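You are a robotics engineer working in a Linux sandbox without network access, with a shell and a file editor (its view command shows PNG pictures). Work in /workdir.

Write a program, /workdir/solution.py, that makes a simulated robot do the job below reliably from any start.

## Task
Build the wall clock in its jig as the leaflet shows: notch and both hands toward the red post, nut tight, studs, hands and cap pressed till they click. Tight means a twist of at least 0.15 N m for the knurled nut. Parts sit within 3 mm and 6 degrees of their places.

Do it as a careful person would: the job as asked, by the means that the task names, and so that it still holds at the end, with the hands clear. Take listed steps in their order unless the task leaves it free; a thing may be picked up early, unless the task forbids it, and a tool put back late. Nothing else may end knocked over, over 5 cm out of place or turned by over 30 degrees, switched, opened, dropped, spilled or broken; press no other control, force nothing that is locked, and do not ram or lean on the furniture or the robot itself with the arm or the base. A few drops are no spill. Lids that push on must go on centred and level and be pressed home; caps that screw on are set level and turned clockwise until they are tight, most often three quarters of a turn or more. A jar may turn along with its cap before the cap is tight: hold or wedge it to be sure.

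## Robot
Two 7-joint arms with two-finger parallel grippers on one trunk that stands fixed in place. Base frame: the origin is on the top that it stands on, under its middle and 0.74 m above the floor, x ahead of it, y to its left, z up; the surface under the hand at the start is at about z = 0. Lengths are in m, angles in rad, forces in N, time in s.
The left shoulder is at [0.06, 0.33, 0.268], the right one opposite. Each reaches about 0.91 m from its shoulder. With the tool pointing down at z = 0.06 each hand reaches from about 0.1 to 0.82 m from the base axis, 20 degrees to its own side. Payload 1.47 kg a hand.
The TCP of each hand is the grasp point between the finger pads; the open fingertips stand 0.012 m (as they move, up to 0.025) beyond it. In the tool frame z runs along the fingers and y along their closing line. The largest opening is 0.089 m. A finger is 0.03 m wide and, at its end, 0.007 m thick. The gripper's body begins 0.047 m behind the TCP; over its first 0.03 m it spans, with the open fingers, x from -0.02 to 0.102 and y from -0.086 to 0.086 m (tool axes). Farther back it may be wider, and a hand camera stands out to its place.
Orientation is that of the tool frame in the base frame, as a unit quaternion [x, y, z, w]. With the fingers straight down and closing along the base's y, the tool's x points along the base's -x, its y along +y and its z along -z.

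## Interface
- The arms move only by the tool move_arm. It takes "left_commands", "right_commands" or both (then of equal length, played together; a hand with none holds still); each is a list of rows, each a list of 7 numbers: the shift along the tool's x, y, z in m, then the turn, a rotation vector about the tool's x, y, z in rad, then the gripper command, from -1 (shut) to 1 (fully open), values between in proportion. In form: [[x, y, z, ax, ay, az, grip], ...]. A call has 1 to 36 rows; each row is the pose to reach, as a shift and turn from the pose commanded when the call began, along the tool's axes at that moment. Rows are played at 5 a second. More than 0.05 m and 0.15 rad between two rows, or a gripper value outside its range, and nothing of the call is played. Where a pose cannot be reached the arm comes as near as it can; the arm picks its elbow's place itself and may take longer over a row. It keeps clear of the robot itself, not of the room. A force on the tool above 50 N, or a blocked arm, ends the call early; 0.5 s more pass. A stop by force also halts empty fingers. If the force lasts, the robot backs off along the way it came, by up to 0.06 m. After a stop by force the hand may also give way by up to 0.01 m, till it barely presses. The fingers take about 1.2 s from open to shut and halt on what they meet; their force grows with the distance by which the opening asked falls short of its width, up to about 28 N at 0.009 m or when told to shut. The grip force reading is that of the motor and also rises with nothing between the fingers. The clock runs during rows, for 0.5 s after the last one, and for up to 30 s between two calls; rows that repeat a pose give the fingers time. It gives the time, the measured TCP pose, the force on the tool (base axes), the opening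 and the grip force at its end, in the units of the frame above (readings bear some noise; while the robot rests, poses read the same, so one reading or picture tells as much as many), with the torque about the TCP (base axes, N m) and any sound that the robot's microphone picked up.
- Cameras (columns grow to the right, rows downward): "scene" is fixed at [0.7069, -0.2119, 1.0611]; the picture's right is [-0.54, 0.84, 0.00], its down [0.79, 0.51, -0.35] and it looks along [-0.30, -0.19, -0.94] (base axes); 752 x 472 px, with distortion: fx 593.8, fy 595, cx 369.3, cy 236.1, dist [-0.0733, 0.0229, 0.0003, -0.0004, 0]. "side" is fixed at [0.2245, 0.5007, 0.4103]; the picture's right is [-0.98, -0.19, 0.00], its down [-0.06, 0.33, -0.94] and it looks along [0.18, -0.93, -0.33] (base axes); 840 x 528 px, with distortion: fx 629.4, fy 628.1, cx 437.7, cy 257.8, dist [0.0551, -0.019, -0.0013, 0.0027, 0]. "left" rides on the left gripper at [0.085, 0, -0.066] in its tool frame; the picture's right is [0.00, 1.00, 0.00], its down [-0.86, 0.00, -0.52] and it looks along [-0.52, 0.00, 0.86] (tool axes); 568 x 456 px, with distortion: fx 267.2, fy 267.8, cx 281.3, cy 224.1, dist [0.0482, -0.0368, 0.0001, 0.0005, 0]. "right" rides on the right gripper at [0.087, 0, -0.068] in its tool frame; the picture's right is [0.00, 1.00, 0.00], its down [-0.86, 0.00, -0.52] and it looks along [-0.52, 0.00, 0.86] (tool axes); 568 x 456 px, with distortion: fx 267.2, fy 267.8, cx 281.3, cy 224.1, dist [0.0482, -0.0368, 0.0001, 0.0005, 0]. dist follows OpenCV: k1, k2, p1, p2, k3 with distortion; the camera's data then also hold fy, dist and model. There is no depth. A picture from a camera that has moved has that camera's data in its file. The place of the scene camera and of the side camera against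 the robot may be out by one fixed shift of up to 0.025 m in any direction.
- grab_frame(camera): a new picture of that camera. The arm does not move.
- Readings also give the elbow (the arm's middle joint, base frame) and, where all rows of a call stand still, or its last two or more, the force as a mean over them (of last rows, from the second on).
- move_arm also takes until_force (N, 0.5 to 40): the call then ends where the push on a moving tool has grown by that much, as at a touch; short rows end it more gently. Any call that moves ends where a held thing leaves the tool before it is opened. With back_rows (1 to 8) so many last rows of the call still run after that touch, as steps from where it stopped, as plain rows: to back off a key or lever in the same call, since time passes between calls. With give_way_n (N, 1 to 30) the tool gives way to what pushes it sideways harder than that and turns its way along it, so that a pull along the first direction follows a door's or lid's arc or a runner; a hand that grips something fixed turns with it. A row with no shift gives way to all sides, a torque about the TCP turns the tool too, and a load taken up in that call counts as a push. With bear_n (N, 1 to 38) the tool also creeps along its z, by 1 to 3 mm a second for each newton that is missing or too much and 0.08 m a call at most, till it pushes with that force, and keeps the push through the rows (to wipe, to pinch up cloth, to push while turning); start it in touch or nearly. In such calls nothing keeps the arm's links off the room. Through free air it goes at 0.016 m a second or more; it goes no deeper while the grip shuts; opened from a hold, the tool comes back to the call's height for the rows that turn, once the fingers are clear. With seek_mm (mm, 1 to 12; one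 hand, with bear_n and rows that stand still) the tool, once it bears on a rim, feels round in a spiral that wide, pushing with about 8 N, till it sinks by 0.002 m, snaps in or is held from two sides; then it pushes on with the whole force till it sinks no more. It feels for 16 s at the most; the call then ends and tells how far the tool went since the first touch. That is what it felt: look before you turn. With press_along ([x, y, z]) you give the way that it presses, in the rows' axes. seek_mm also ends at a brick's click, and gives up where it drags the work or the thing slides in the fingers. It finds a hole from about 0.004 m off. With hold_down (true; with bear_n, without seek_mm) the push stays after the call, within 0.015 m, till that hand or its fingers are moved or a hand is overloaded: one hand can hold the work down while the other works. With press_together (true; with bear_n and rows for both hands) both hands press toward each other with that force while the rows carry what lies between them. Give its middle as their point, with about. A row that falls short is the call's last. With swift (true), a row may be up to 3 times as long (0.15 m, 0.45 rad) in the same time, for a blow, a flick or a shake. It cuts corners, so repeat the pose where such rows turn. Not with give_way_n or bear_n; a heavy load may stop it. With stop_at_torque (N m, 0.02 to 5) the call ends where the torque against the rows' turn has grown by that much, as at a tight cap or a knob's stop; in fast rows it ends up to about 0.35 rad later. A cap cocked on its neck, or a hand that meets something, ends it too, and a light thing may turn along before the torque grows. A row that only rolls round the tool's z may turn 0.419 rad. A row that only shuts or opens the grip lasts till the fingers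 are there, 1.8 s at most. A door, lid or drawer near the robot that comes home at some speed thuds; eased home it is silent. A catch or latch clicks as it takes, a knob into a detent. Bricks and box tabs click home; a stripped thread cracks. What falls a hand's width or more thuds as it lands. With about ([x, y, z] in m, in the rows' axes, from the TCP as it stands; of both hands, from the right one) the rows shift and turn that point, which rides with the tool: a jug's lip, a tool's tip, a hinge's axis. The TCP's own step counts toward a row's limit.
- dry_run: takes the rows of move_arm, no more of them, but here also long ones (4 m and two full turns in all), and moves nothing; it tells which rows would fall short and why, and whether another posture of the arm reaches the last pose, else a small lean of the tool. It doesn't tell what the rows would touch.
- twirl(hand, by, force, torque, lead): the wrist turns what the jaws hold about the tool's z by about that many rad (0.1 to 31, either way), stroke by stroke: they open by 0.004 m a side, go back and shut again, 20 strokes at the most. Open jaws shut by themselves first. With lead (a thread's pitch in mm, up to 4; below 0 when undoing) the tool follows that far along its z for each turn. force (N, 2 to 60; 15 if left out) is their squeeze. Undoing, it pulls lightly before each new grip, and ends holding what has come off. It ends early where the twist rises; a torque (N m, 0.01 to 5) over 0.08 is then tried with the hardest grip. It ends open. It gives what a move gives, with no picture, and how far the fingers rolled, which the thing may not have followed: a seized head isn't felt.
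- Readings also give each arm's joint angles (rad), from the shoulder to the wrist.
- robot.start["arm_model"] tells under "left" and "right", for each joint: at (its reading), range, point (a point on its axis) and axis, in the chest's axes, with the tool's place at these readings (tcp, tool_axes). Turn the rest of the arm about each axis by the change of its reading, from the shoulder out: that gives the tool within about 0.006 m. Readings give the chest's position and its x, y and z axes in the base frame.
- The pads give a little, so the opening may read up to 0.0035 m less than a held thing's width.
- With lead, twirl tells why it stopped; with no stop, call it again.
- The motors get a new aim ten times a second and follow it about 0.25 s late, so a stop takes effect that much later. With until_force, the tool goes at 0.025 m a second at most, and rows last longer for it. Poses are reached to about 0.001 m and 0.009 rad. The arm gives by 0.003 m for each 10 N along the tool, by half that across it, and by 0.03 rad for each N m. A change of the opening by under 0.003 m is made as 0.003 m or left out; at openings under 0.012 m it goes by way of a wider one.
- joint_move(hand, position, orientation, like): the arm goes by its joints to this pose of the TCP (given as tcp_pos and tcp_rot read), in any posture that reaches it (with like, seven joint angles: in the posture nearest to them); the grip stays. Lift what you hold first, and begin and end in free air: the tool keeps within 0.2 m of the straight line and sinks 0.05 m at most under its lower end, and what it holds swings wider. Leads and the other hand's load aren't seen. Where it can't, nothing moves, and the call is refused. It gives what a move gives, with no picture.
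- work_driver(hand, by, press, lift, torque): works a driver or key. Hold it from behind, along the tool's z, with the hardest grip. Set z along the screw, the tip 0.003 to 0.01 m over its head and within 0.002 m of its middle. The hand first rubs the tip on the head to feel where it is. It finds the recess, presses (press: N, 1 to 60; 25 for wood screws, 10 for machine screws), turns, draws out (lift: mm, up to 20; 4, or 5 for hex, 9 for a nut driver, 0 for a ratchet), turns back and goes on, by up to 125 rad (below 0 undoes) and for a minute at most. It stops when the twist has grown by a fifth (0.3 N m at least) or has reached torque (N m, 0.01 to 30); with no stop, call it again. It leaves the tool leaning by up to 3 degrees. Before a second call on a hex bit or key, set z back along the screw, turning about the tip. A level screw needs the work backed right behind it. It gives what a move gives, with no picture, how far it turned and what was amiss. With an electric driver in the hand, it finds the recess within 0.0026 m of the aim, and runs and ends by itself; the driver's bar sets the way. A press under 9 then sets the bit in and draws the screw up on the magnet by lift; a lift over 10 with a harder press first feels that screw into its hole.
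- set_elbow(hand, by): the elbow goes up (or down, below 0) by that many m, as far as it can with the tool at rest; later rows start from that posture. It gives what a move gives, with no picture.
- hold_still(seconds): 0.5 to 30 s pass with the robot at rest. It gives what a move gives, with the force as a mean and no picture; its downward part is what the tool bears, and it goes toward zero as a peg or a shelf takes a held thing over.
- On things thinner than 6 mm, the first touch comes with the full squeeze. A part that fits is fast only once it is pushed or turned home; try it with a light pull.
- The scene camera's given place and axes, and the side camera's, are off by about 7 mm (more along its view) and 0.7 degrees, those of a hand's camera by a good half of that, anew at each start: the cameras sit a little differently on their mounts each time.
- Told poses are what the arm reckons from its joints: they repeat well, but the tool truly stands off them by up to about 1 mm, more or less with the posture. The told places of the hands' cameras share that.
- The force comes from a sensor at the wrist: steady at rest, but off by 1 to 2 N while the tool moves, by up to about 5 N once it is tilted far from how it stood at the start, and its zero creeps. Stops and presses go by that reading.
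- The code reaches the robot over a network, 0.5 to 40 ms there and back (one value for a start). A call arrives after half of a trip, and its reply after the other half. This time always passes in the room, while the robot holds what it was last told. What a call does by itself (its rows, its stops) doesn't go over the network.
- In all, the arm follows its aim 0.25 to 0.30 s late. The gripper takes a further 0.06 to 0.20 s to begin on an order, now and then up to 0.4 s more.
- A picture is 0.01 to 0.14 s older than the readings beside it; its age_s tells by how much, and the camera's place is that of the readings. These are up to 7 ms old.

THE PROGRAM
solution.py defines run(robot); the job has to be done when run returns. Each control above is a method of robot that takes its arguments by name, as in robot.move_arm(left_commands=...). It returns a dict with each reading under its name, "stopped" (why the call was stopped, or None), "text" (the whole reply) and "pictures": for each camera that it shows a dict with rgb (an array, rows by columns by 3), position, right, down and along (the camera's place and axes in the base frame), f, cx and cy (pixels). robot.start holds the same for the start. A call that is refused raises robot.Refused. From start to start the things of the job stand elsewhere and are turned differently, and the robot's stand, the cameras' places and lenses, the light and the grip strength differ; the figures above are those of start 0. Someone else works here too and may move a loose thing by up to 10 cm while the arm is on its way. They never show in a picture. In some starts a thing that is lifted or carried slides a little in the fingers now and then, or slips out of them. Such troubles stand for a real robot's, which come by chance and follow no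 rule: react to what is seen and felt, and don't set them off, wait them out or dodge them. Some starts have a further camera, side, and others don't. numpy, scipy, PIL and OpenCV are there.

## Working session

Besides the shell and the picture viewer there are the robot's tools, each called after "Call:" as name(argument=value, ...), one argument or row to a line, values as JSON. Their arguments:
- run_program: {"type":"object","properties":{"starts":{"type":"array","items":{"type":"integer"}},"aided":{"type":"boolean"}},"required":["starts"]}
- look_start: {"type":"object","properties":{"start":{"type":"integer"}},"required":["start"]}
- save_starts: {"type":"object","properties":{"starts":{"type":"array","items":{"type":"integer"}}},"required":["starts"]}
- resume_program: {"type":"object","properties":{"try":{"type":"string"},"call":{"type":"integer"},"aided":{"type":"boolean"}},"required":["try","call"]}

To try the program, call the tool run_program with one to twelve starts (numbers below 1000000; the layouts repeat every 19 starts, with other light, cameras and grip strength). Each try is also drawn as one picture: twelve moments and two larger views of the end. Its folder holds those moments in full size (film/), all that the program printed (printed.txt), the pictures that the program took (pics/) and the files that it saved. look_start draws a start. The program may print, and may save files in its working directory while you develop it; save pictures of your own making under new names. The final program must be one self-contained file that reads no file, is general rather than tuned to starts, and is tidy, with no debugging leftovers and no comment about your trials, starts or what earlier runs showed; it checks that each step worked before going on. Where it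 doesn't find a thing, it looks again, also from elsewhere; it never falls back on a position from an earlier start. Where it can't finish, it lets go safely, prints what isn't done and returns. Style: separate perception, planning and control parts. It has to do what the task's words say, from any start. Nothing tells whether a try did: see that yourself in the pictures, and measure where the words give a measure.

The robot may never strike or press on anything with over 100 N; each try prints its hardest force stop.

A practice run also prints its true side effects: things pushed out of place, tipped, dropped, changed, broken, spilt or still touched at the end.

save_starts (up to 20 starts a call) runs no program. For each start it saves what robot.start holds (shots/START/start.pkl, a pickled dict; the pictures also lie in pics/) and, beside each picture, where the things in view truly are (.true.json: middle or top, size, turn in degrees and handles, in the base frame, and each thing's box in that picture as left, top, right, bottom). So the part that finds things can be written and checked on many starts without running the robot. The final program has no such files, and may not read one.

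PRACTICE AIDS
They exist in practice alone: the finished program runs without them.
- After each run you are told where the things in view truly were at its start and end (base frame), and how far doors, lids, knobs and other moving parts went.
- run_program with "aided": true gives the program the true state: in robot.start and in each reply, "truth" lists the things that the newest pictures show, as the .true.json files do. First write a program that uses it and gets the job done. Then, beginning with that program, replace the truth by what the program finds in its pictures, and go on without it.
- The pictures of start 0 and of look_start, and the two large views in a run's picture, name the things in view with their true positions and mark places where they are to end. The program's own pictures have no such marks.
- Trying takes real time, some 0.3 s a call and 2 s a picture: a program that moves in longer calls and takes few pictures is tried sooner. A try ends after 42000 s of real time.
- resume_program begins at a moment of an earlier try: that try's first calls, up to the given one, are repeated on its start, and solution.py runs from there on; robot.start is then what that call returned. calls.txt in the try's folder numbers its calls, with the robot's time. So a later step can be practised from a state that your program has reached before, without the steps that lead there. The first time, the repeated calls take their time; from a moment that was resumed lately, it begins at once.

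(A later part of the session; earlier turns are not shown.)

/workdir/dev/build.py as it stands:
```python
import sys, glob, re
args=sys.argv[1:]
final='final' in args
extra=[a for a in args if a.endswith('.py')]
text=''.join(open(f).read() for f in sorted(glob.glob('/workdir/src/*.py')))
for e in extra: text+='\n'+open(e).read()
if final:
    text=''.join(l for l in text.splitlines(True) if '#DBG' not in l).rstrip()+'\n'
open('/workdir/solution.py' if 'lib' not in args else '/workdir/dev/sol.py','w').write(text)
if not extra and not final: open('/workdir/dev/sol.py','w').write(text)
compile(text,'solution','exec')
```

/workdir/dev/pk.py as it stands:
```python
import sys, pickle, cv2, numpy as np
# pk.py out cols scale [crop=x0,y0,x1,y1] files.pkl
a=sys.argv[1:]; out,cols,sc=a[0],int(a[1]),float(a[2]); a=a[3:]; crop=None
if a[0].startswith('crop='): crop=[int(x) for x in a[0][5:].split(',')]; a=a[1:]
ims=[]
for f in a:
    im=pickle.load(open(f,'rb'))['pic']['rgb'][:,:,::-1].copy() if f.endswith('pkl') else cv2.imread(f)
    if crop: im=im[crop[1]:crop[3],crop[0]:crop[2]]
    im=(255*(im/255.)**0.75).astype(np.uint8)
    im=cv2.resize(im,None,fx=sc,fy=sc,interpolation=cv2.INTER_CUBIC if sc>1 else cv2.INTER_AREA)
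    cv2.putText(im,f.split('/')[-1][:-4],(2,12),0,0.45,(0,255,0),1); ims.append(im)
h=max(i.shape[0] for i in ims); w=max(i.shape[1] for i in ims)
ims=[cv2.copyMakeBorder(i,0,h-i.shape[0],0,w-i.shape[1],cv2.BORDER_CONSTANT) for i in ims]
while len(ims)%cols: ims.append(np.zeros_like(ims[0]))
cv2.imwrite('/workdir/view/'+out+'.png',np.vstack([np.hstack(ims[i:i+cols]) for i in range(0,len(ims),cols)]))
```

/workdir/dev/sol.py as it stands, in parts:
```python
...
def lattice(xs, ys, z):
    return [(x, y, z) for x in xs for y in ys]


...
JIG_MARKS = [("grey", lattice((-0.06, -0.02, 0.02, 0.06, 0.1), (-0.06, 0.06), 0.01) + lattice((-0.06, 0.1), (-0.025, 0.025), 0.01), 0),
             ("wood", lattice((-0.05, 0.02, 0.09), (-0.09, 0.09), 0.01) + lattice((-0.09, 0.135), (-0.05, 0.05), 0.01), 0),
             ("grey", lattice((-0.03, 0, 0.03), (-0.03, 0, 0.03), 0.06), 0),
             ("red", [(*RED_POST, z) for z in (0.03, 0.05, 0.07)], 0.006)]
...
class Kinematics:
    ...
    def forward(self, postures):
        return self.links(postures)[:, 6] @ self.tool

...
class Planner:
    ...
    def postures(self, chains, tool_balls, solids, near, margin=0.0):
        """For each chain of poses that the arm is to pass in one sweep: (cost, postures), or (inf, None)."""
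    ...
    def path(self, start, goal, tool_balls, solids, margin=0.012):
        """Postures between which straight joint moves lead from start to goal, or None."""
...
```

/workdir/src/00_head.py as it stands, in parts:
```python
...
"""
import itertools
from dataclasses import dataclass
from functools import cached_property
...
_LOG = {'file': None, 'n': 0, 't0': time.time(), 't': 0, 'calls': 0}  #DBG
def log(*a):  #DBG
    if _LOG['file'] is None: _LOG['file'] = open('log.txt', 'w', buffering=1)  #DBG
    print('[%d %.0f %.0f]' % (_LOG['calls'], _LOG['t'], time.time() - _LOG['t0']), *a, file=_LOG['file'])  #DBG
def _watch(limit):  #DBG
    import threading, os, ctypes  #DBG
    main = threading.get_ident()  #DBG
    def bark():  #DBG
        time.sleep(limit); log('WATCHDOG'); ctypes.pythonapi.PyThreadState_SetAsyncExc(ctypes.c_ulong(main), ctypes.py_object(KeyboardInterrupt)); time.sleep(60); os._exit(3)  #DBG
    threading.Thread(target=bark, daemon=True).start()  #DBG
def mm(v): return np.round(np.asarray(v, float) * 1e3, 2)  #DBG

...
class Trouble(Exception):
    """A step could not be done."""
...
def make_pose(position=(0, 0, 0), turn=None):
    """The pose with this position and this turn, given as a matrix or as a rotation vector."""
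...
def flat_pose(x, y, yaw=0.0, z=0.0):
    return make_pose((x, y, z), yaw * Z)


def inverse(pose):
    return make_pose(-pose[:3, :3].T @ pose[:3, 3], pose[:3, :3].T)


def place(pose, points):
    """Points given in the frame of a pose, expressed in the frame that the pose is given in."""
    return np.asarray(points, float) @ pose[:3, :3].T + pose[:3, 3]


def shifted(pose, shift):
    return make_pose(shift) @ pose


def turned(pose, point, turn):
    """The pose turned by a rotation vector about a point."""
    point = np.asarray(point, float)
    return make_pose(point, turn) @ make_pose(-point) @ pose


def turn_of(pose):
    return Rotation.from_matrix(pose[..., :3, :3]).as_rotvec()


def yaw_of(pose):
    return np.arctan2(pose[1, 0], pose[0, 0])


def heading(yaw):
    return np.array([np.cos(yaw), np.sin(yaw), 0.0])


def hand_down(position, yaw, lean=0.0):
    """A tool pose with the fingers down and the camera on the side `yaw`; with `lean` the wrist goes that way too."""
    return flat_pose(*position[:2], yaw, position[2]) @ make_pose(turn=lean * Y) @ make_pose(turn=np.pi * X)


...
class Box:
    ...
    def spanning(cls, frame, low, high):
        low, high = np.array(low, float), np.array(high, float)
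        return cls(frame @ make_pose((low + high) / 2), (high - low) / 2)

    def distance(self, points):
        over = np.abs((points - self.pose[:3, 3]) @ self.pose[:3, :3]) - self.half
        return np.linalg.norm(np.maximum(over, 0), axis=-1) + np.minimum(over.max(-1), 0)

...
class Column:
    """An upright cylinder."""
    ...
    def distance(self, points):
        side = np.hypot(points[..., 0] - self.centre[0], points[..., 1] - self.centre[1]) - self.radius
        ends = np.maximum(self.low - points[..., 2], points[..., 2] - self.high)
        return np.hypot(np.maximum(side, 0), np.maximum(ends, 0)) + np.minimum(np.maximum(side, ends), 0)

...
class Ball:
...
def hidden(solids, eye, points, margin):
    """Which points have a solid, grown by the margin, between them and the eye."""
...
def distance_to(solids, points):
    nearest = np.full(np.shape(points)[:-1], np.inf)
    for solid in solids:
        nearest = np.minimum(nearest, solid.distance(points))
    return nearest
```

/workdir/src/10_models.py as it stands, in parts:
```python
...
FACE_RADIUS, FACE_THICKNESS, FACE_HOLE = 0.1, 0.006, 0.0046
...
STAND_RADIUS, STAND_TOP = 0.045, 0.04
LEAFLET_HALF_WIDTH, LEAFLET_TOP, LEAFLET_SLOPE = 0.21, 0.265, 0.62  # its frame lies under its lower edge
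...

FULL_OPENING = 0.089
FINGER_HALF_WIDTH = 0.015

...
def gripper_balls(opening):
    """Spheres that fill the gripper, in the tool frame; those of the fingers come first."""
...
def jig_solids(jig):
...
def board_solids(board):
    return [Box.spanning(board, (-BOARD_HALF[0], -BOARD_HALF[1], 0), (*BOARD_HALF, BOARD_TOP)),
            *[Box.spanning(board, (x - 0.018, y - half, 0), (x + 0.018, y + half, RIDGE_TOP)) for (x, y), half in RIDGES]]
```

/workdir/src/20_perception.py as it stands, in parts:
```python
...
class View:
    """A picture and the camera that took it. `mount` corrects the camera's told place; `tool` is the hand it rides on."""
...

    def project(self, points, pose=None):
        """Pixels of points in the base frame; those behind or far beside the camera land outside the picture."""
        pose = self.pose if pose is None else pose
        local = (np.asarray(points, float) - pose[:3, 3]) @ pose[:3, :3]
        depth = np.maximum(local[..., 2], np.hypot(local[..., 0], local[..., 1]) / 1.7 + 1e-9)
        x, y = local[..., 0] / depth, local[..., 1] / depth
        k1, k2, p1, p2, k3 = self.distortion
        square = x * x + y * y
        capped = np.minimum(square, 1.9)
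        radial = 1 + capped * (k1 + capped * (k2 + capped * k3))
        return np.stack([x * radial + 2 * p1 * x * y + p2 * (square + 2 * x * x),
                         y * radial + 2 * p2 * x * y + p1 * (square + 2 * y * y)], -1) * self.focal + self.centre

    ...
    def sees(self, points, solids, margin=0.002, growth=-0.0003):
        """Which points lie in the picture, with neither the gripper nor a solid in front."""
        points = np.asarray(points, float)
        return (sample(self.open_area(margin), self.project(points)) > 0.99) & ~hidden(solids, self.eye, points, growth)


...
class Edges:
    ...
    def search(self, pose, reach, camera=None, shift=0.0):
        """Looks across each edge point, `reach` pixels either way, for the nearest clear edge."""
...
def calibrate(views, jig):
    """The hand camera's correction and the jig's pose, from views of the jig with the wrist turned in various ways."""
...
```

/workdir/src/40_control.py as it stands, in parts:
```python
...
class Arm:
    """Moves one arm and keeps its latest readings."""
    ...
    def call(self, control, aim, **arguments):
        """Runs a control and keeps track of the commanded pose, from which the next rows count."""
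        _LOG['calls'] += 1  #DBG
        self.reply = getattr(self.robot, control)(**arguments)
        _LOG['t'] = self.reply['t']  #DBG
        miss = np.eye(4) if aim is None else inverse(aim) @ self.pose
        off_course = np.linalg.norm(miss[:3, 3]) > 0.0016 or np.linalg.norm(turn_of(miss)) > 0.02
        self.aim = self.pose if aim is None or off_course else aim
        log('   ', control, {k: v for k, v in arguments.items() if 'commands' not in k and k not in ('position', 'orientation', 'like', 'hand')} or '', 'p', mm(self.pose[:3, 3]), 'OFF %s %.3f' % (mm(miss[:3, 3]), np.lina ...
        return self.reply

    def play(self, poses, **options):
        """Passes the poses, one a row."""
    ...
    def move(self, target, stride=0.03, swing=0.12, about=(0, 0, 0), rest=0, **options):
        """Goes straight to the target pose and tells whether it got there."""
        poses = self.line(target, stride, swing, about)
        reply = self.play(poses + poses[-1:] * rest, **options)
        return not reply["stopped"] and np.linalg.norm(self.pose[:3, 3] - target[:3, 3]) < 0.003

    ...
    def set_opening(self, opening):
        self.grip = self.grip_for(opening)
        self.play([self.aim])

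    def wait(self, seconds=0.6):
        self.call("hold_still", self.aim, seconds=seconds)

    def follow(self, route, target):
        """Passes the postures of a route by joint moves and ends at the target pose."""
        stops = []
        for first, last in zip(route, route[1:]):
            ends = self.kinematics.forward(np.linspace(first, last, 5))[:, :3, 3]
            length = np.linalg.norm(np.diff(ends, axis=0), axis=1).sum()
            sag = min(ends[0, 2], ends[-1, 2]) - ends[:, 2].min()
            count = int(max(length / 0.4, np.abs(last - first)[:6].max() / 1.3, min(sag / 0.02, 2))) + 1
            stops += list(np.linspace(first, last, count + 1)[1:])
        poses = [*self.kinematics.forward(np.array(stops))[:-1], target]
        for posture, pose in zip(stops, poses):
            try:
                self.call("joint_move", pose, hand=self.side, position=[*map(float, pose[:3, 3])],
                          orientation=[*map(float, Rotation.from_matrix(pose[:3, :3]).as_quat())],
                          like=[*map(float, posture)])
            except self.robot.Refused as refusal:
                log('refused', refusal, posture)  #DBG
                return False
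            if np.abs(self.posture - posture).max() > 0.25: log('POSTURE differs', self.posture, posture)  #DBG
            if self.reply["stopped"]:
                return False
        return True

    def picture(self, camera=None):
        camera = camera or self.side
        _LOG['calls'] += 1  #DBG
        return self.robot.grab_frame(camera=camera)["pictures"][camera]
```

```bash
cd /workdir; python3 - <<'E'
p='src/40_control.py'; s=open(p).read()
old=s[s.index('    def follow(self'):s.index('    def picture(self')]
new='''    def follow(self, route, target):
        """Passes the postures of a route by joint moves and ends at the target pose; a refused leg is halved."""
        stops = []
        for first, last in zip(route, route[1:]):
            ends = self.kinematics.forward(np.linspace(first, last, 5))[:, :3, 3]
            length = np.linalg.norm(np.diff(ends, axis=0), axis=1).sum()
            sag = min(ends[0, 2], ends[-1, 2]) - ends[:, 2].min()
            count = int(max(length / 0.4, np.abs(last - first)[:6].max() / 1.3, min(sag / 0.02, 2))) + 1
            stops += list(np.linspace(first, last, count + 1)[1:])
        for _ in range(len(stops) + 30):
            pose = self.kinematics.forward(stops[0])[0] if len(stops) > 1 else target
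            try:
                self.call("joint_move", pose, hand=self.side, position=[*map(float, pose[:3, 3])],
                          orientation=[*map(float, Rotation.from_matrix(pose[:3, :3]).as_quat())],
                          like=[*map(float, stops[0])])
            except self.robot.Refused as refusal:
                log('refused', refusal, self.posture, stops[0])  #DBG
                if np.abs(stops[0] - self.posture).max() < 0.15:
                    return False
                stops.insert(0, (stops[0] + self.posture) / 2)
                continue
            stray = np.abs(self.posture - stops.pop(0)).max()
            if stray > 0.25: log('POSTURE differs', stray, self.posture)  #DBG
            if self.reply["stopped"] or (stops and stray > 0.6):
                return False
            if not stops:
                return True
        return False

'''
s=s.replace(old,new)
s=s.replace('''        return self.robot.grab_frame(camera=camera)["pictures"][camera]''','''        self.grabbed = self.robot.grab_frame(camera=camera)  #DBG
        return self.grabbed["pictures"][camera]  #DBG
        return self.robot.grab_frame(camera=camera)["pictures"][camera]''')
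s=s.replace('''        return self.reply

    def play''','''        if 'hook' in _LOG: _LOG['hook'](self)  #DBG
        return self.reply

    def play''')
open(p,'w').write(s)
p='src/10_models.py'; s=open(p).read()
s=s.replace('''FULL_OPENING = 0.089
''','''CAMERA_PLACE, CAMERA_SLANT = (0.086, 0.0, -0.067), 0.543  # in the tool frame; it looks past the fingertips
FULL_OPENING = 0.089
''')
open(p,'w').write(s)
E
cat > src/32_bench.py <<'E'
def viewpoint(target, distance, azimuth, elevation):
    """The tool pose from which the hand camera sees a target, well clear of the fingers in the picture."""
    tool = hand_down(np.zeros(3), azimuth, np.pi / 2 - elevation - CAMERA_SLANT + 0.21)
    eye = target + distance * (heading(azimuth) * np.cos(elevation) + Z * np.sin(elevation))
    return shifted(tool, eye - place(tool, CAMERA_PLACE))


def leaflet_solid(leaflet, spare=0.0):
    length = LEAFLET_TOP * np.hypot(1, LEAFLET_SLOPE)
    return Box.spanning(leaflet @ make_pose(turn=np.arctan(LEAFLET_SLOPE) * Y),
                        (-0.003, -LEAFLET_HALF_WIDTH - 0.005 - spare, 0), (0.2, LEAFLET_HALF_WIDTH + 0.005 + spare, length + 0.01))


class Bench:
    """What is known of the things on the bench. The work area is laid out in the jig's frame."""

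    AREA_LOW, AREA_HIGH = (-0.31, -0.58), (0.31, 0.4)

    def __init__(self, jig):
        self.jig = jig
        self.board = self.leaflet = self.stand = None
        self.face = None  # while it lies on its stand
        self.dial = None  # the face once it is in the jig
        self.fittings = []  # what has been mounted above the face
        self.loose = []
        self.other_arm = []

    def room(self):
        """The bench top, the robot's trunk, and the space round the work area, which is taken to be occupied."""
        return [Box.spanning(np.eye(4), (-2, -2, -1), (2, 2, 0)),
                Column(np.zeros(2), 0.05, 0, 1), Column(np.zeros(2), 0.085, 0, 0.12),
                Box.spanning(self.jig, (0.46, -2, 0), (1, 2, 2)),
                Box.spanning(self.jig, (-0.1, 0.42, 0), (1, 2, 0.06)), Box.spanning(self.jig, (-0.12, 0.58, 0), (1, 2, 0.3))]

    def things(self):
        """The things of the job, apart from the loose parts."""
        solids = jig_solids(self.jig) + self.fittings
        if self.board is not None:
            solids += board_solids(self.board)
        if self.leaflet is not None:
            solids.append(leaflet_solid(self.leaflet))
        if self.stand is not None:
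            solids.append(Column(self.stand, STAND_RADIUS, 0, STAND_TOP))
        for face in (self.face, self.dial):
            if face is not None:
                solids.append(Column(face[:2, 3], FACE_RADIUS, face[2, 3] - FACE_THICKNESS, face[2, 3]))
        return solids

    def obstacles(self, but=()):
        solids = self.room() + self.things() + self.other_arm
        solids += [Ball(item.centre, item.reach) for item in self.loose if not any(item is other for other in but)]
        if self.leaflet is None:
            solids.append(leaflet_solid(self.jig @ flat_pose(0.12, 0), 0.15))
        if self.board is None or self.stand is None:
            solids.append(Box.spanning(self.jig, (*self.AREA_LOW, 0), (*self.AREA_HIGH, 0.05)))
        return solids

    def level(self, points, ceiling=0.2):
        """The height of the highest surface under the points, below a ceiling."""
        points = np.asarray(points, float)
        level = np.zeros(points.shape[:-1])
        for solid in self.things():
            if isinstance(solid, Column):
                top = solid.high
            elif solid.pose[2, 2] > 0.999:
                top = solid.pose[2, 3] + solid.half[2]
            else:
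                continue
            inside = solid.distance(points * (1, 1, 0) + (top - 0.0005) * Z) < 0
            level = np.where(inside & (top < ceiling), np.maximum(level, top), level)
        return level


E
cat > src/45_rig.py <<'E'
class Rig:
    """The working arm and its camera, moving among the things on the bench."""

    def __init__(self, arm, bench):
        self.arm, self.bench = arm, bench
        self.mount = np.eye(4)
        self.load = np.zeros((0, 4))  # spheres that fill what the hand holds, in the tool frame

    def balls(self, opening=None):
        return np.r_[gripper_balls(self.arm.opening if opening is None else opening), self.load]

    def rate(self, chains, margin=0.004, opening=None, solids=None):
        """For each chain of poses, the cost of passing it and the postures along it."""
        solids = self.bench.obstacles() if solids is None else solids
        return self.arm.planner.postures(chains, self.balls(opening), solids, self.arm.posture, margin)

    def go(self, chains, margin=0.004, bias=0.0, opening=None, solids=None):
        """Goes to the start of the best chain of poses that the arm can pass, and tells which it is, or None."""
        if not len(chains):
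            return None
        rated = self.rate(chains, margin, opening, solids)
        costs = np.array([cost for cost, _ in rated]) + bias
        for index in np.argsort(costs)[:4]:
            if not np.isfinite(costs[index]):
                break
            for _ in range(2):
                route = self.arm.planner.path(self.arm.posture, rated[index][1][0], self.balls(), self.bench.obstacles())
                if route is None:
                    log('no path', index)  #DBG
                    break
                if self.arm.follow(route, chains[index][0]):
                    return index
        log('NO WAY', len(chains), np.isfinite(costs).sum())  #DBG
        return None

    def view(self, name='v'):
        self.arm.wait(0.5)
        view = View(self.arm.picture(), self.mount, self.arm.pose, self.arm.opening)
        _snap(self, name)  #DBG
        return view

    def own_solids(self):
        """The arm's foot and links, which may stand in its own pictures."""
        centres, radii = self.arm.kinematics.balls(self.arm.posture, np.zeros((0, 4)))
        return self.arm.planner.own_base + [Ball(*ball) for ball in zip(centres[0, :7], radii)]

    def look_at(self, target, distance, azimuths=None, elevations=(1.3,), name='v'):
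        """A view of a target from one of these directions, earlier elevations preferred, or None."""
        azimuths = np.arange(12) * np.pi / 6 if azimuths is None else azimuths
        options = [(viewpoint(target, distance, azimuth, elevation), 0.4 * rank)
                   for rank, elevation in enumerate(elevations) for azimuth in azimuths]
        solids = self.bench.things() + self.arm.planner.own_base
        options = [(pose, bias) for pose, bias in options if not hidden(solids, place(pose, CAMERA_PLACE), target[None], 0.001)[0]]
        if self.go([[pose] for pose, _ in options], 0.008, [bias for _, bias in options]) is None:
            return None
        return self.view(name)


E
cat > src/50_job.py <<'E'
# ======================================================================================================================
# The job
# ======================================================================================================================

def find_jig(arms, pictures):
    """A first guess at the jig's pose. Where it doesn't show, the hands go up, turn and look again."""
    for attempt in range(5):
        found = []
        for camera, picture in pictures.items():
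            view = View(picture, tool=arms[camera].pose if camera in arms else None)
            score, pose = search([view], JIG_MARKS, (-0.1, -0.85), (0.9, 0.85), np.arange(36) * np.pi / 18)[0]
            found.append((score + 0.2 * (camera in arms and score > 0.6), pose))
        score, pose = max(found, key=lambda result: result[0])
        log('jig', score, pose[:2, 3], np.degrees(yaw_of(pose)))  #DBG
        if score > 0.6:
            return pose
        for arm in arms.values():
            outward = np.sign(arm.kinematics.shoulder[1])
            arm.move(turned(shifted(arm.aim, 0.03 * Z), arm.aim[:3, 3], 0.6 * outward * Z), until_force=8)
            arm.wait()
        pictures = {camera: arms["left"].picture(camera) for camera in pictures}
    raise Trouble("the jig was not found")


def park(idle, working, bench):
    """Takes the idle arm out of the way and enters it on the bench's map."""
    shoulder = idle.kinematics.shoulder
    centres, radii = working.kinematics.balls(working.posture, gripper_balls(FULL_OPENING)[-12:])
    bench.other_arm = [Ball(centre, radius + 0.02) for centre, radius in zip(centres[0], radii)]
    poses = [hand_down(shoulder * (1, 1, 0) + 0.25 * heading(yaw) + 0.42 * Z, yaw + np.pi + turn)
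             for yaw in np.radians(np.arange(-120, 121, 20)) for turn in (-0.8, 0.8)]
    gaps = np.array([np.linalg.norm(pose[:3, 3] - place(bench.jig, (0, -0.25, 0.4))) for pose in poses])
    Rig(idle, bench).go([[pose] for pose in poses], 0.03, 10 * np.maximum(0.72 - gaps, 0))
    centres, radii = idle.kinematics.balls(idle.posture, np.array([(0, 0, z, 0.11) for z in (-0.05, -0.15, -0.25)]))
    bench.other_arm = [Ball(*ball) for ball in zip(centres[0], radii)] + [Column(shoulder, 0.1, 0, 0.37)]
    working.reply = idle.reply


class Job:
    def __init__(self, robot):
        self.robot = robot
        self.arm = self.rig = self.bench = None

    def get_bearings(self):
        """Finds the jig, picks the arm that works and calibrates its camera on the jig."""
        arms = {side: Arm(self.robot, side) for side in ("left", "right")}
        self.bench = bench = Bench(find_jig(arms, self.robot.start["pictures"]))
        self.arm, idle = sorted(arms.values(), key=lambda arm: np.linalg.norm(arm.kinematics.shoulder - bench.jig[:3, 3]))
        self.rig = rig = Rig(self.arm, bench)
        _watch_over(self)  #DBG
        park(idle, self.arm, bench)
        self.arm.set_opening(0.03)
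        for attempt in range(3):
            views = []
            for quarter in range(4):
                azimuths = yaw_of(bench.jig) + quarter * np.pi / 2 + np.array([0.3, 0.0, 0.6]) + 0.5 * attempt
                view = rig.look_at(place(bench.jig, (0.012, 0.012, 0.065)), 0.19, azimuths, (1.05, 1.25), 'jig')
                if view is not None:
                    if not views:
                        bench.jig = search([view], JIG_MARKS, (-0.08, -0.08), (0.08, 0.08), np.radians(np.arange(-15, 16, 1.5)),
                                           bench.jig, 0.002)[0][1]
                    views.append(view)
            if len(views) >= 3:
                mount, jig, support = calibrate(views, bench.jig)
                log('calib', mm(mount[:3, 3]), np.degrees(turn_of(mount)), mm(jig[:3, 3]), np.degrees(yaw_of(jig)), support, len(views))  #DBG
                if support > 0.55:
                    rig.mount, bench.jig = mount, jig
                    return views
        raise Trouble("the jig could not be measured")

    def survey(self, views=()):
        """Adds views from above until every open spot of the work area has been seen twice."""
        bench, rig, views = self.bench, self.rig, list(views)
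        spots = place(bench.jig, lattice(*[np.arange(low + 0.02, high, 0.03) for low, high in zip(bench.AREA_LOW, bench.AREA_HIGH)], 0.015))
        solids = bench.room()[1:] + bench.things() + self.arm.planner.own_base + [leaflet_solid(bench.jig @ flat_pose(0.25, 0))]
        spots = spots[distance_to(solids, spots) > 0.005]
        poses = [viewpoint(place(bench.jig, target), 0.3, azimuth, 1.4) for azimuth in np.arange(6) * np.pi / 3
                 for target in lattice((-0.14, 0.0, 0.12), (-0.42, -0.27, -0.1, 0.08, 0.24), 0.0)]
        rated = rig.rate([[pose] for pose in poses], 0.015)
        options = [(pose, cost) for pose, (cost, _) in zip(poses, rated) if cost < 1.5]

        def covered(view):
            return view.sees(spots, solids, 0.004) & (np.linalg.norm(spots - view.eye, axis=1) < 0.42)

        sample_view = views[0] if views else rig.view()
        covers = [covered(sample_view.moved_to(pose)) for pose, _ in options]
        seen = sum(covered(view) * 1 for view in views) + np.zeros(len(spots))
        for _ in range(8):
            gains = np.array([np.mean(cover * np.select([seen == 0, seen == 1], [1.0, 0.4])) for cover in covers])
            if not len(gains) or gains.max() < 0.015:
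                break
            picks = np.argsort(-gains)[:8]
            index = rig.go([[options[pick][0]] for pick in picks], 0.015, -4 * gains[picks] / gains.max())
            if index is None:
                break
            views.append(rig.view('survey'))
            seen += covers[picks[index]]
            log('survey', gains[picks[index]], np.mean(seen == 0), np.mean(seen == 1))  #DBG
        return views


E
cat > src/60_debug.py <<'E'
def _snap(rig, name):  #DBG
    a = rig.arm; r = a.grabbed; cam = next(iter(r['pictures'])); _LOG['truth'] = r.get('truth')  #DBG
    pickle.dump({'pic': dict(r['pictures'][cam]), 'tool': a.pose if cam == a.side else None, 'tool_': a.pose, 'w': a.opening, 'truth': r.get('truth'), 'q': a.posture, 'mount': rig.mount if cam == a.side else np.eye(4), 'jig': rig.bench.jig}, open('%04d_%s.pkl' % (_LOG['calls'], name), 'wb'))  #DBG
def _watch_over(job):  #DBG
    def hook(a):  #DBG
        if a is not job.arm: return  #DBG
        c, r = a.kinematics.balls(a.posture, np.zeros((0, 4))); b = job.bench; s = b.room() + b.things()  #DBG
        g = np.array([x.distance(c[0]) - r for x in s]); i, j = np.unravel_index(g.argmin(), g.shape)  #DBG
        if g.min() < 0.004: log('LINK CLOSE', mm(g.min()), 'solid', i, 'ball', j, a.posture)  #DBG
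    _LOG['hook'] = hook  #DBG
E
python3 - <<'E'
p='/workdir/src/20_perception.py'; s=open(p).read()
s=s.replace('''    def project(self''','''    def moved_to(self, tool):
        """The same hand camera with the tool elsewhere, to tell beforehand what it would see."""
        view = copy.copy(self)
        view.tool, view.pose = tool, tool @ inverse(self.tool) @ self.pose
        return view

    def project(self''',1)
open(p,'w').write(s)
p='/workdir/src/00_head.py'; s=open(p).read()
s=s.replace('import itertools\n','import copy\nimport itertools\n'); open(p,'w').write(s)
E
cat > dev/e15.py <<'E'
def run(robot):
    _watch(400)
    try:
        job=Job(robot); views=job.get_bearings(); views=job.survey(views); log('done',len(views))
        job.arm.picture('scene'); _snap(job.rig,'scene')
    except BaseException: log(traceback.format_exc()); print('EXC')
E
python3 dev/build.py lib; python3 dev/build.py dev/e15.py
```

```text
(no output)
```

Call:
run_program(
  starts=[4,17],
  aided=true,
)

```text
start 4: the program ran to its end; ended at 72 s after 48 calls; force stops 0; side effects: none; picture: runs/021_start4/film.png
truly, at the start (base frame, m): steel hanger middle [0.252, 0.154, 0.023], turned 135.0 degrees; rubber washer middle [0.382, 0.283, 0.024], turned -135.0 degrees; poured clock face middle [0.603, 0.543, 0.043], turned -120.0 degrees; brass washer middle [0.345, 0.246, 0.023], turned -135.0 degrees; knurled nut middle [0.569, 0.292, 0.011], turned 152.0 degrees; hour stud middle [0.209, 0.096, 0.006], turned 74.0 degrees; hour stud middle [0.56, 0.366, 0.016], turned -178.0 degrees; hour stud middle [0.075, 0.138, 0.006], turned -109.0 degrees; hour stud middle [0.203, 0.412, 0.006], turned -74.0 degrees; short hour hand middle [0.403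, 0.224, 0.026], turned 135.0 degrees; long minute hand middle [0.318, 0.139, 0.026], turned 135.0 degrees; white cap middle [0.47, 0.197, 0.006], turned -157.0 degrees; clock movement middle [0.498, 0.393, 0.075], turned -135.0 degrees; parts board middle [0.315, 0.209, 0.011], turned -135.0 degrees
truly, at the end (base frame, m): steel hanger middle [0.252, 0.154, 0.023], turned 135.0 degrees; rubber washer middle [0.382, 0.283, 0.024], turned -135.0 degrees; poured clock face middle [0.603, 0.543, 0.043], turned -120.0 degrees; brass washer middle [0.345, 0.246, 0.023], turned -135.0 degrees; knurled nut middle [0.569, 0.292, 0.011], turned 152.0 degrees; hour stud middle [0.209, 0.096, 0.006], turned 74.0 degrees; hour stud middle [0.56, 0.366, 0.016], turned -178.0 degrees; hour stud middle [0.075, 0.138, 0.006], turned -109.0 degrees; hour stud middle [0.203, 0.412, 0.006], turned -74.0 degrees; short hour hand middle [0.403, 0.224, 0.026], turned 135.0 degrees; long minute hand middle [0.318, 0.139, 0.026], turned 135.0 degrees; white cap middle [0.47, 0.197, 0.006], turned -157.0 degrees; drying stand middle [0.603, 0.543, 0.02], turned -120.0 degrees; clock movement middle [0.498, 0.393, 0.075], turned -135.0 degrees; leaflet middle [0.694, 0.184, 0.133], turned -146.0 degrees; peg block middle [0.854, 0.748, 0.011], turned -135.0 degrees

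start 17: the program ran to its end; ended at 66 s after 50 calls; force stops 0; side effects: none; picture: runs/021_start17/film.png
truly, at the start (base frame, m): steel hanger middle [0.189, -0.146, 0.023], turned 45.0 degrees; rubber washer middle [0.318, -0.276, 0.024], turned 135.0 degrees; poured clock face middle [0.645, -0.452, 0.043], turned 171.0 degrees; brass washer middle [0.281, -0.239, 0.023], turned 135.0 degrees; knurled nut middle [0.218, -0.308, 0.012], turned -19.0 degrees; hour stud middle [0.524, -0.327, 0.006], turned -161.0 degrees; hour stud middle [0.382, -0.458, 0.016], turned 86.0 degrees; hour stud middle [0.113, -0.25, 0.006], turned 24.0 degrees; hour stud middle [0.472, -0.128, 0.006], turned 107.0 degrees; short hour hand middle [0.259, -0.297, 0.026], turned 45.0 degrees; long minute hand middle [0.174, -0.212, 0.026], turned 45.0 degrees; white cap middle [0.364, -0.029, 0.006], turned 36.0 degrees; leaflet middle [0.22, -0.601, 0.133], turned 133.0 degrees; clock movement middle [0.428, -0.392, 0.075], turned 135.0 degrees; parts board middle [0.244, -0.209, 0.011], turned 135.0 degrees
truly, at the end (base frame, m): steel hanger middle [0.189, -0.146, 0.023], turned 45.0 degrees; rubber washer middle [0.318, -0.276, 0.024], turned 135.0 degrees; poured clock face middle [0.645, -0.452, 0.043], turned 171.0 degrees; brass washer middle [0.281, -0.239, 0.023], turned 135.0 degrees; knurled nut middle [0.218, -0.308, 0.012], turned -19.0 degrees; hour stud middle [0.524, -0.327, 0.006], turned -161.0 degrees; hour stud middle [0.382, -0.458, 0.016], turned 86.0 degrees; hour stud middle [0.113, -0.25, 0.006], turned 24.0 degrees; hour stud middle [0.472, -0.128, 0.006], turned 107.0 degrees; short hour hand middle [0.259, -0.297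, 0.026], turned 45.0 degrees; long minute hand middle [0.174, -0.212, 0.026], turned 45.0 degrees; white cap middle [0.364, -0.029, 0.006], turned 36.0 degrees; parts board middle [0.244, -0.209, 0.011], turned 135.0 degrees; clock movement middle [0.428, -0.392, 0.075], turned 135.0 degrees
```

```bash
cd /workdir; for d in runs/021_*; do echo $d; grep -v '\]     hold' $d/log.txt | cut -c1-170; done
```

```text
runs/021_start17
[0 0 1] jig 1.0678739167458289 [ 0.425 -0.4  ] -140.00000000000006
[1 3 2]     joint_move  p [412.3 336.8 421.5]  F [0.3 0.  0.1] w 88.7 
[2 6 4]     joint_move  p [185.9 546.7 420.1]  F [ 0.  -0.2  0. ] w 88.7 
[3 7 4]     move_arm  p [ 389.8 -530.2  387.3]  F [0.1 0.1 0. ] w 29.9 
[4 9 5]     joint_move  p [ 425.8 -415.1  180.4]  F [0.2 0.1 0. ] w 29.9 
[7 12 8]     joint_move  p [ 426.1 -415.6  180.1]  F [0.  0.1 0. ] w 29.9 
[10 16 10]     joint_move  p [ 426.2 -419.   179.7]  F [ 0.   0.2 -0.2] w 29.9 
[13 19 12]     joint_move  p [ 429.6 -418.5  179.5]  F [ 0.4  0.3 -0.1] w 29.9 
[15 20 14] calib [-2.58  1.39  4.5 ] [-0.4882  0.3073 -0.2881] [ 429.52 -392.47    0.  ] -134.94482873943767 0.9377123258001251 4
[16 23 16]     joint_move  p [ 402.5 -189.   195.9]  F [ 0.3 -0.1  0.1] w 29.9 
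[17 24 17]     joint_move  p [241.3 -16.  216.1]  F [0.1 0.2 0.1] w 29.9 
[19 25 18] survey 0.23731884057971014 0.3134057971014493 0.375
[20 27 19]     joint_move  p [ 502.4 -185.1  229.2]  F [-0.1  0.1 -0.1] w 29.9 
[21 30 20]     joint_move  p [ 588.3 -541.1  215.9]  F [ 0.3  0.  -0.1] w 29.9 
[23 31 21] survey 0.13804347826086957 0.2028985507246377 0.4166666666666667
[24 32 22]     joint_move  p [ 519.2 -238.2  226.1] OFF [-1.99 -1.17 -0.39] 0.003 F [0.3 0.  0. ] w 29.9 
[25 35 24]     joint_move  p [326.3 -82.6 216. ]  F [0.  0.2 0. ] w 29.9 
[27 36 24] survey 0.11775362318840579 0.15760869565217392 0.2807971014492754
[28 38 25]     joint_move  p [301.1 112.6 360.1]  F [ 0.  -0.5 -0.3] w 29.9 
[29 40 27]     joint_move  p [346.8  47.7 341.8]  F [-0.1  0.2 -1. ] w 29.9 
[30 42 28]     joint_move  p [ 144.2 -115.6  215. ]  F [0.2 0.1 0.1] w 29.9 
[32 42 29] survey 0.09021739130434782 0.10144927536231885 0.25181159420289856
[33 44 30]     joint_move  p [516.8 -49.4 376.2]  F [ 0.1 -0.3 -0.8] w 29.9 
[34 47 31]     joint_move  p [ 691.7 -118.   405.2]  F [ 0.3 -0.1 -0.8] w 29.9 
[35 49 32]     joint_move  p [ 674.3 -463.7  215.6]  F [ 0.1 -0.2  0.1] w 29.9 
[37 50 33] survey 0.06413043478260869 0.07427536231884058 0.18659420289855072
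[38 54 35]     joint_move  p [ 537.1 -646.7  215.9]  F [0.  0.1 0.2] w 29.9 
[40 55 36] survey 0.0358695652173913 0.04710144927536232 0.19202898550724637
[41 56 37]     joint_move  p [ 541.6 -293.   256.3] OFF [-0.9   2.8   0.56] 0.005 F [0.2 0.1 0. ] w 29.9 
[42 58 38]     joint_move  p [350.2 -83.1 216.3]  F [0.1 0.2 0. ] w 29.9 
[44 59 39] survey 0.03152173913043478 0.03804347826086957 0.14492753623188406
[45 62 40]     joint_move  p [341.9 113.9 387. ]  F [ 0.2 -0.1 -0.3] w 29.9 
[46 64 41]     joint_move  p [360.4  36.6 390.1]  F [ 0.2 -0.1 -0.9] w 29.9 
[47 65 42]     joint_move  p [ 143.7 -116.   215.4]  F [ 0.1  0.1 -0.1] w 29.9 
[49 66 43] survey 0.022463768115942032 0.03804347826086957 0.08876811594202899
[49 66 43] done 12
runs/021_start4
[0 0 1] jig 1.0775879960431074 [0.49  0.395] -40.00000000000002
[1 3 2]     joint_move  p [ 369.5 -273.4  432.5]  F [0.  0.2 0.1] w 88.8 
[2 4 3]     joint_move  p [ 207.7 -423.4  455.4]  F [0.1 0.2 0.2] w 88.8 
[3 6 4]     joint_move  p [  16.1 -577.1  419.8]  F [0.  0.1 0.4] w 88.8 
[4 8 5]     move_arm  p [335.6 419.4 376.7]  F [0.  0.2 0. ] w 30.5 
[5 12 7]     joint_move  p [505.1 396.7 180.3]  F [ 0.1 -0.1 -0.2] w 30.5 
[8 15 9]     joint_move  p [517.5 391.7 180.2]  F [0.1 0.1 0.1] w 30.5 
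[11 18 11]     joint_move  p [521.2 391.9 179.4]  F [-0.4  0.2 -0.1] w 30.5 
[14 24 15]     joint_move  p [520.1 395.4 179.8]  F [-0.3  0.   0.1] w 30.5 
[16 25 17] calib [-2.89 -0.16  2.01] [-0.3191  0.4178 -0.955 ] [498.71 392.56   0.  ] -44.1508671443417 0.8711148485687965 4
[17 28 18]     joint_move  p [397.9 200.7 215.7]  F [-0.1  0.2  0. ] w 30.5 
[18 29 19]     joint_move  p [216.9 111.2 215. ]  F [ 0.3 -0.2 -0.1] w 30.5 
[20 30 20] survey 0.2746003552397868 0.30905861456483125 0.3392539964476021
[21 32 21]     joint_move  p [493.6 210.3 268.5]  F [-0.1  0.2 -0.2] w 30.5 
[22 34 22]     joint_move  p [654.1 545.2 215.7]  F [-0.3 -0.1  0. ] w 30.5 
[24 35 24] survey 0.15595026642984014 0.16873889875666073 0.4404973357015986
[25 38 25]     joint_move  p [509.1 202.1 247.5]  F [ 0.2 -0.2 -0.1] w 30.5 
[26 41 26]     joint_move  p [229.2  91.3 215.5]  F [ 0.1 -0.2 -0.2] w 30.5 
[28 42 27] survey 0.1374777975133215 0.11012433392539965 0.3019538188277087
[29 44 29]     joint_move  p [493.1 255.6 236.8]  F [-0.1  0.2  0.4] w 30.5 
[30 48 30]     joint_move  p [554.1 642.  215.2]  F [-0.1  0.1  0.3] w 30.5 
[32 48 31] survey 0.07531083481349911 0.07460035523978685 0.23801065719360567
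[33 51 33]     joint_move  p [493.5 321.9 244.8]  F [ 0.  -0.1  0. ] w 30.5 
[34 52 33]     joint_move  p [299.3 179.8 215.2]  F [0.  0.3 0.6] w 30.5 
[36 54 34] survey 0.05506216696269982 0.05150976909413854 0.1811722912966252
[37 55 35]     joint_move  p [194.7  71.5 215.6]  F [-0.4  0.1  0. ] w 30.5 
[39 56 36] survey 0.028063943161634103 0.04262877442273535 0.14209591474245115
[40 60 38]     joint_move  p [335.5 225.8 215.3]  F [-0.3  0.   0.3] w 30.5 
[41 64 40]     joint_move  p [339.8 438.7 215.8]  F [ 0.2  0.  -0.1] w 30.5 
[43 65 41] survey 0.02770870337477797 0.02486678507992895 0.1349911190053286
[44 68 43]     joint_move  p [553.  485.7 264.4]  F [-0.2  0.1  0. ] w 30.5 
[45 70 44]     joint_move  p [740.4 461.1 215.5]  F [-0.2  0.2  0.1] w 30.5 
[47 72 45] survey 0.020959147424511545 0.019538188277087035 0.10124333925399645
[47 72 45] done 12
```

```bash
cd /workdir; python3 - <<'E'
p='src/50_job.py'; s=open(p).read()
s=s.replace('''                view = rig.look_at(place(bench.jig, (0.012, 0.012, 0.065)), 0.19, azimuths, (1.05, 1.25), 'jig')
''','''                target = place(bench.jig, (0.012, 0.012, 0.065)) + (0.045 - 0.03 * quarter) * heading(azimuths[0] + np.pi / 2)
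                view = rig.look_at(target, 0.19, azimuths, (1.3, 1.05) if quarter % 2 else (0.95, 1.2), 'jig')
''')
s=s.replace("gains.max() < 0.015","gains.max() < 0.024")
open(p,'w').write(s)
E
python3 dev/build.py lib; python3 dev/build.py dev/e15.py; python3 dev/pk.py a 4 0.7 runs/021_start17/*.pkl
```

```text
(no output)
```

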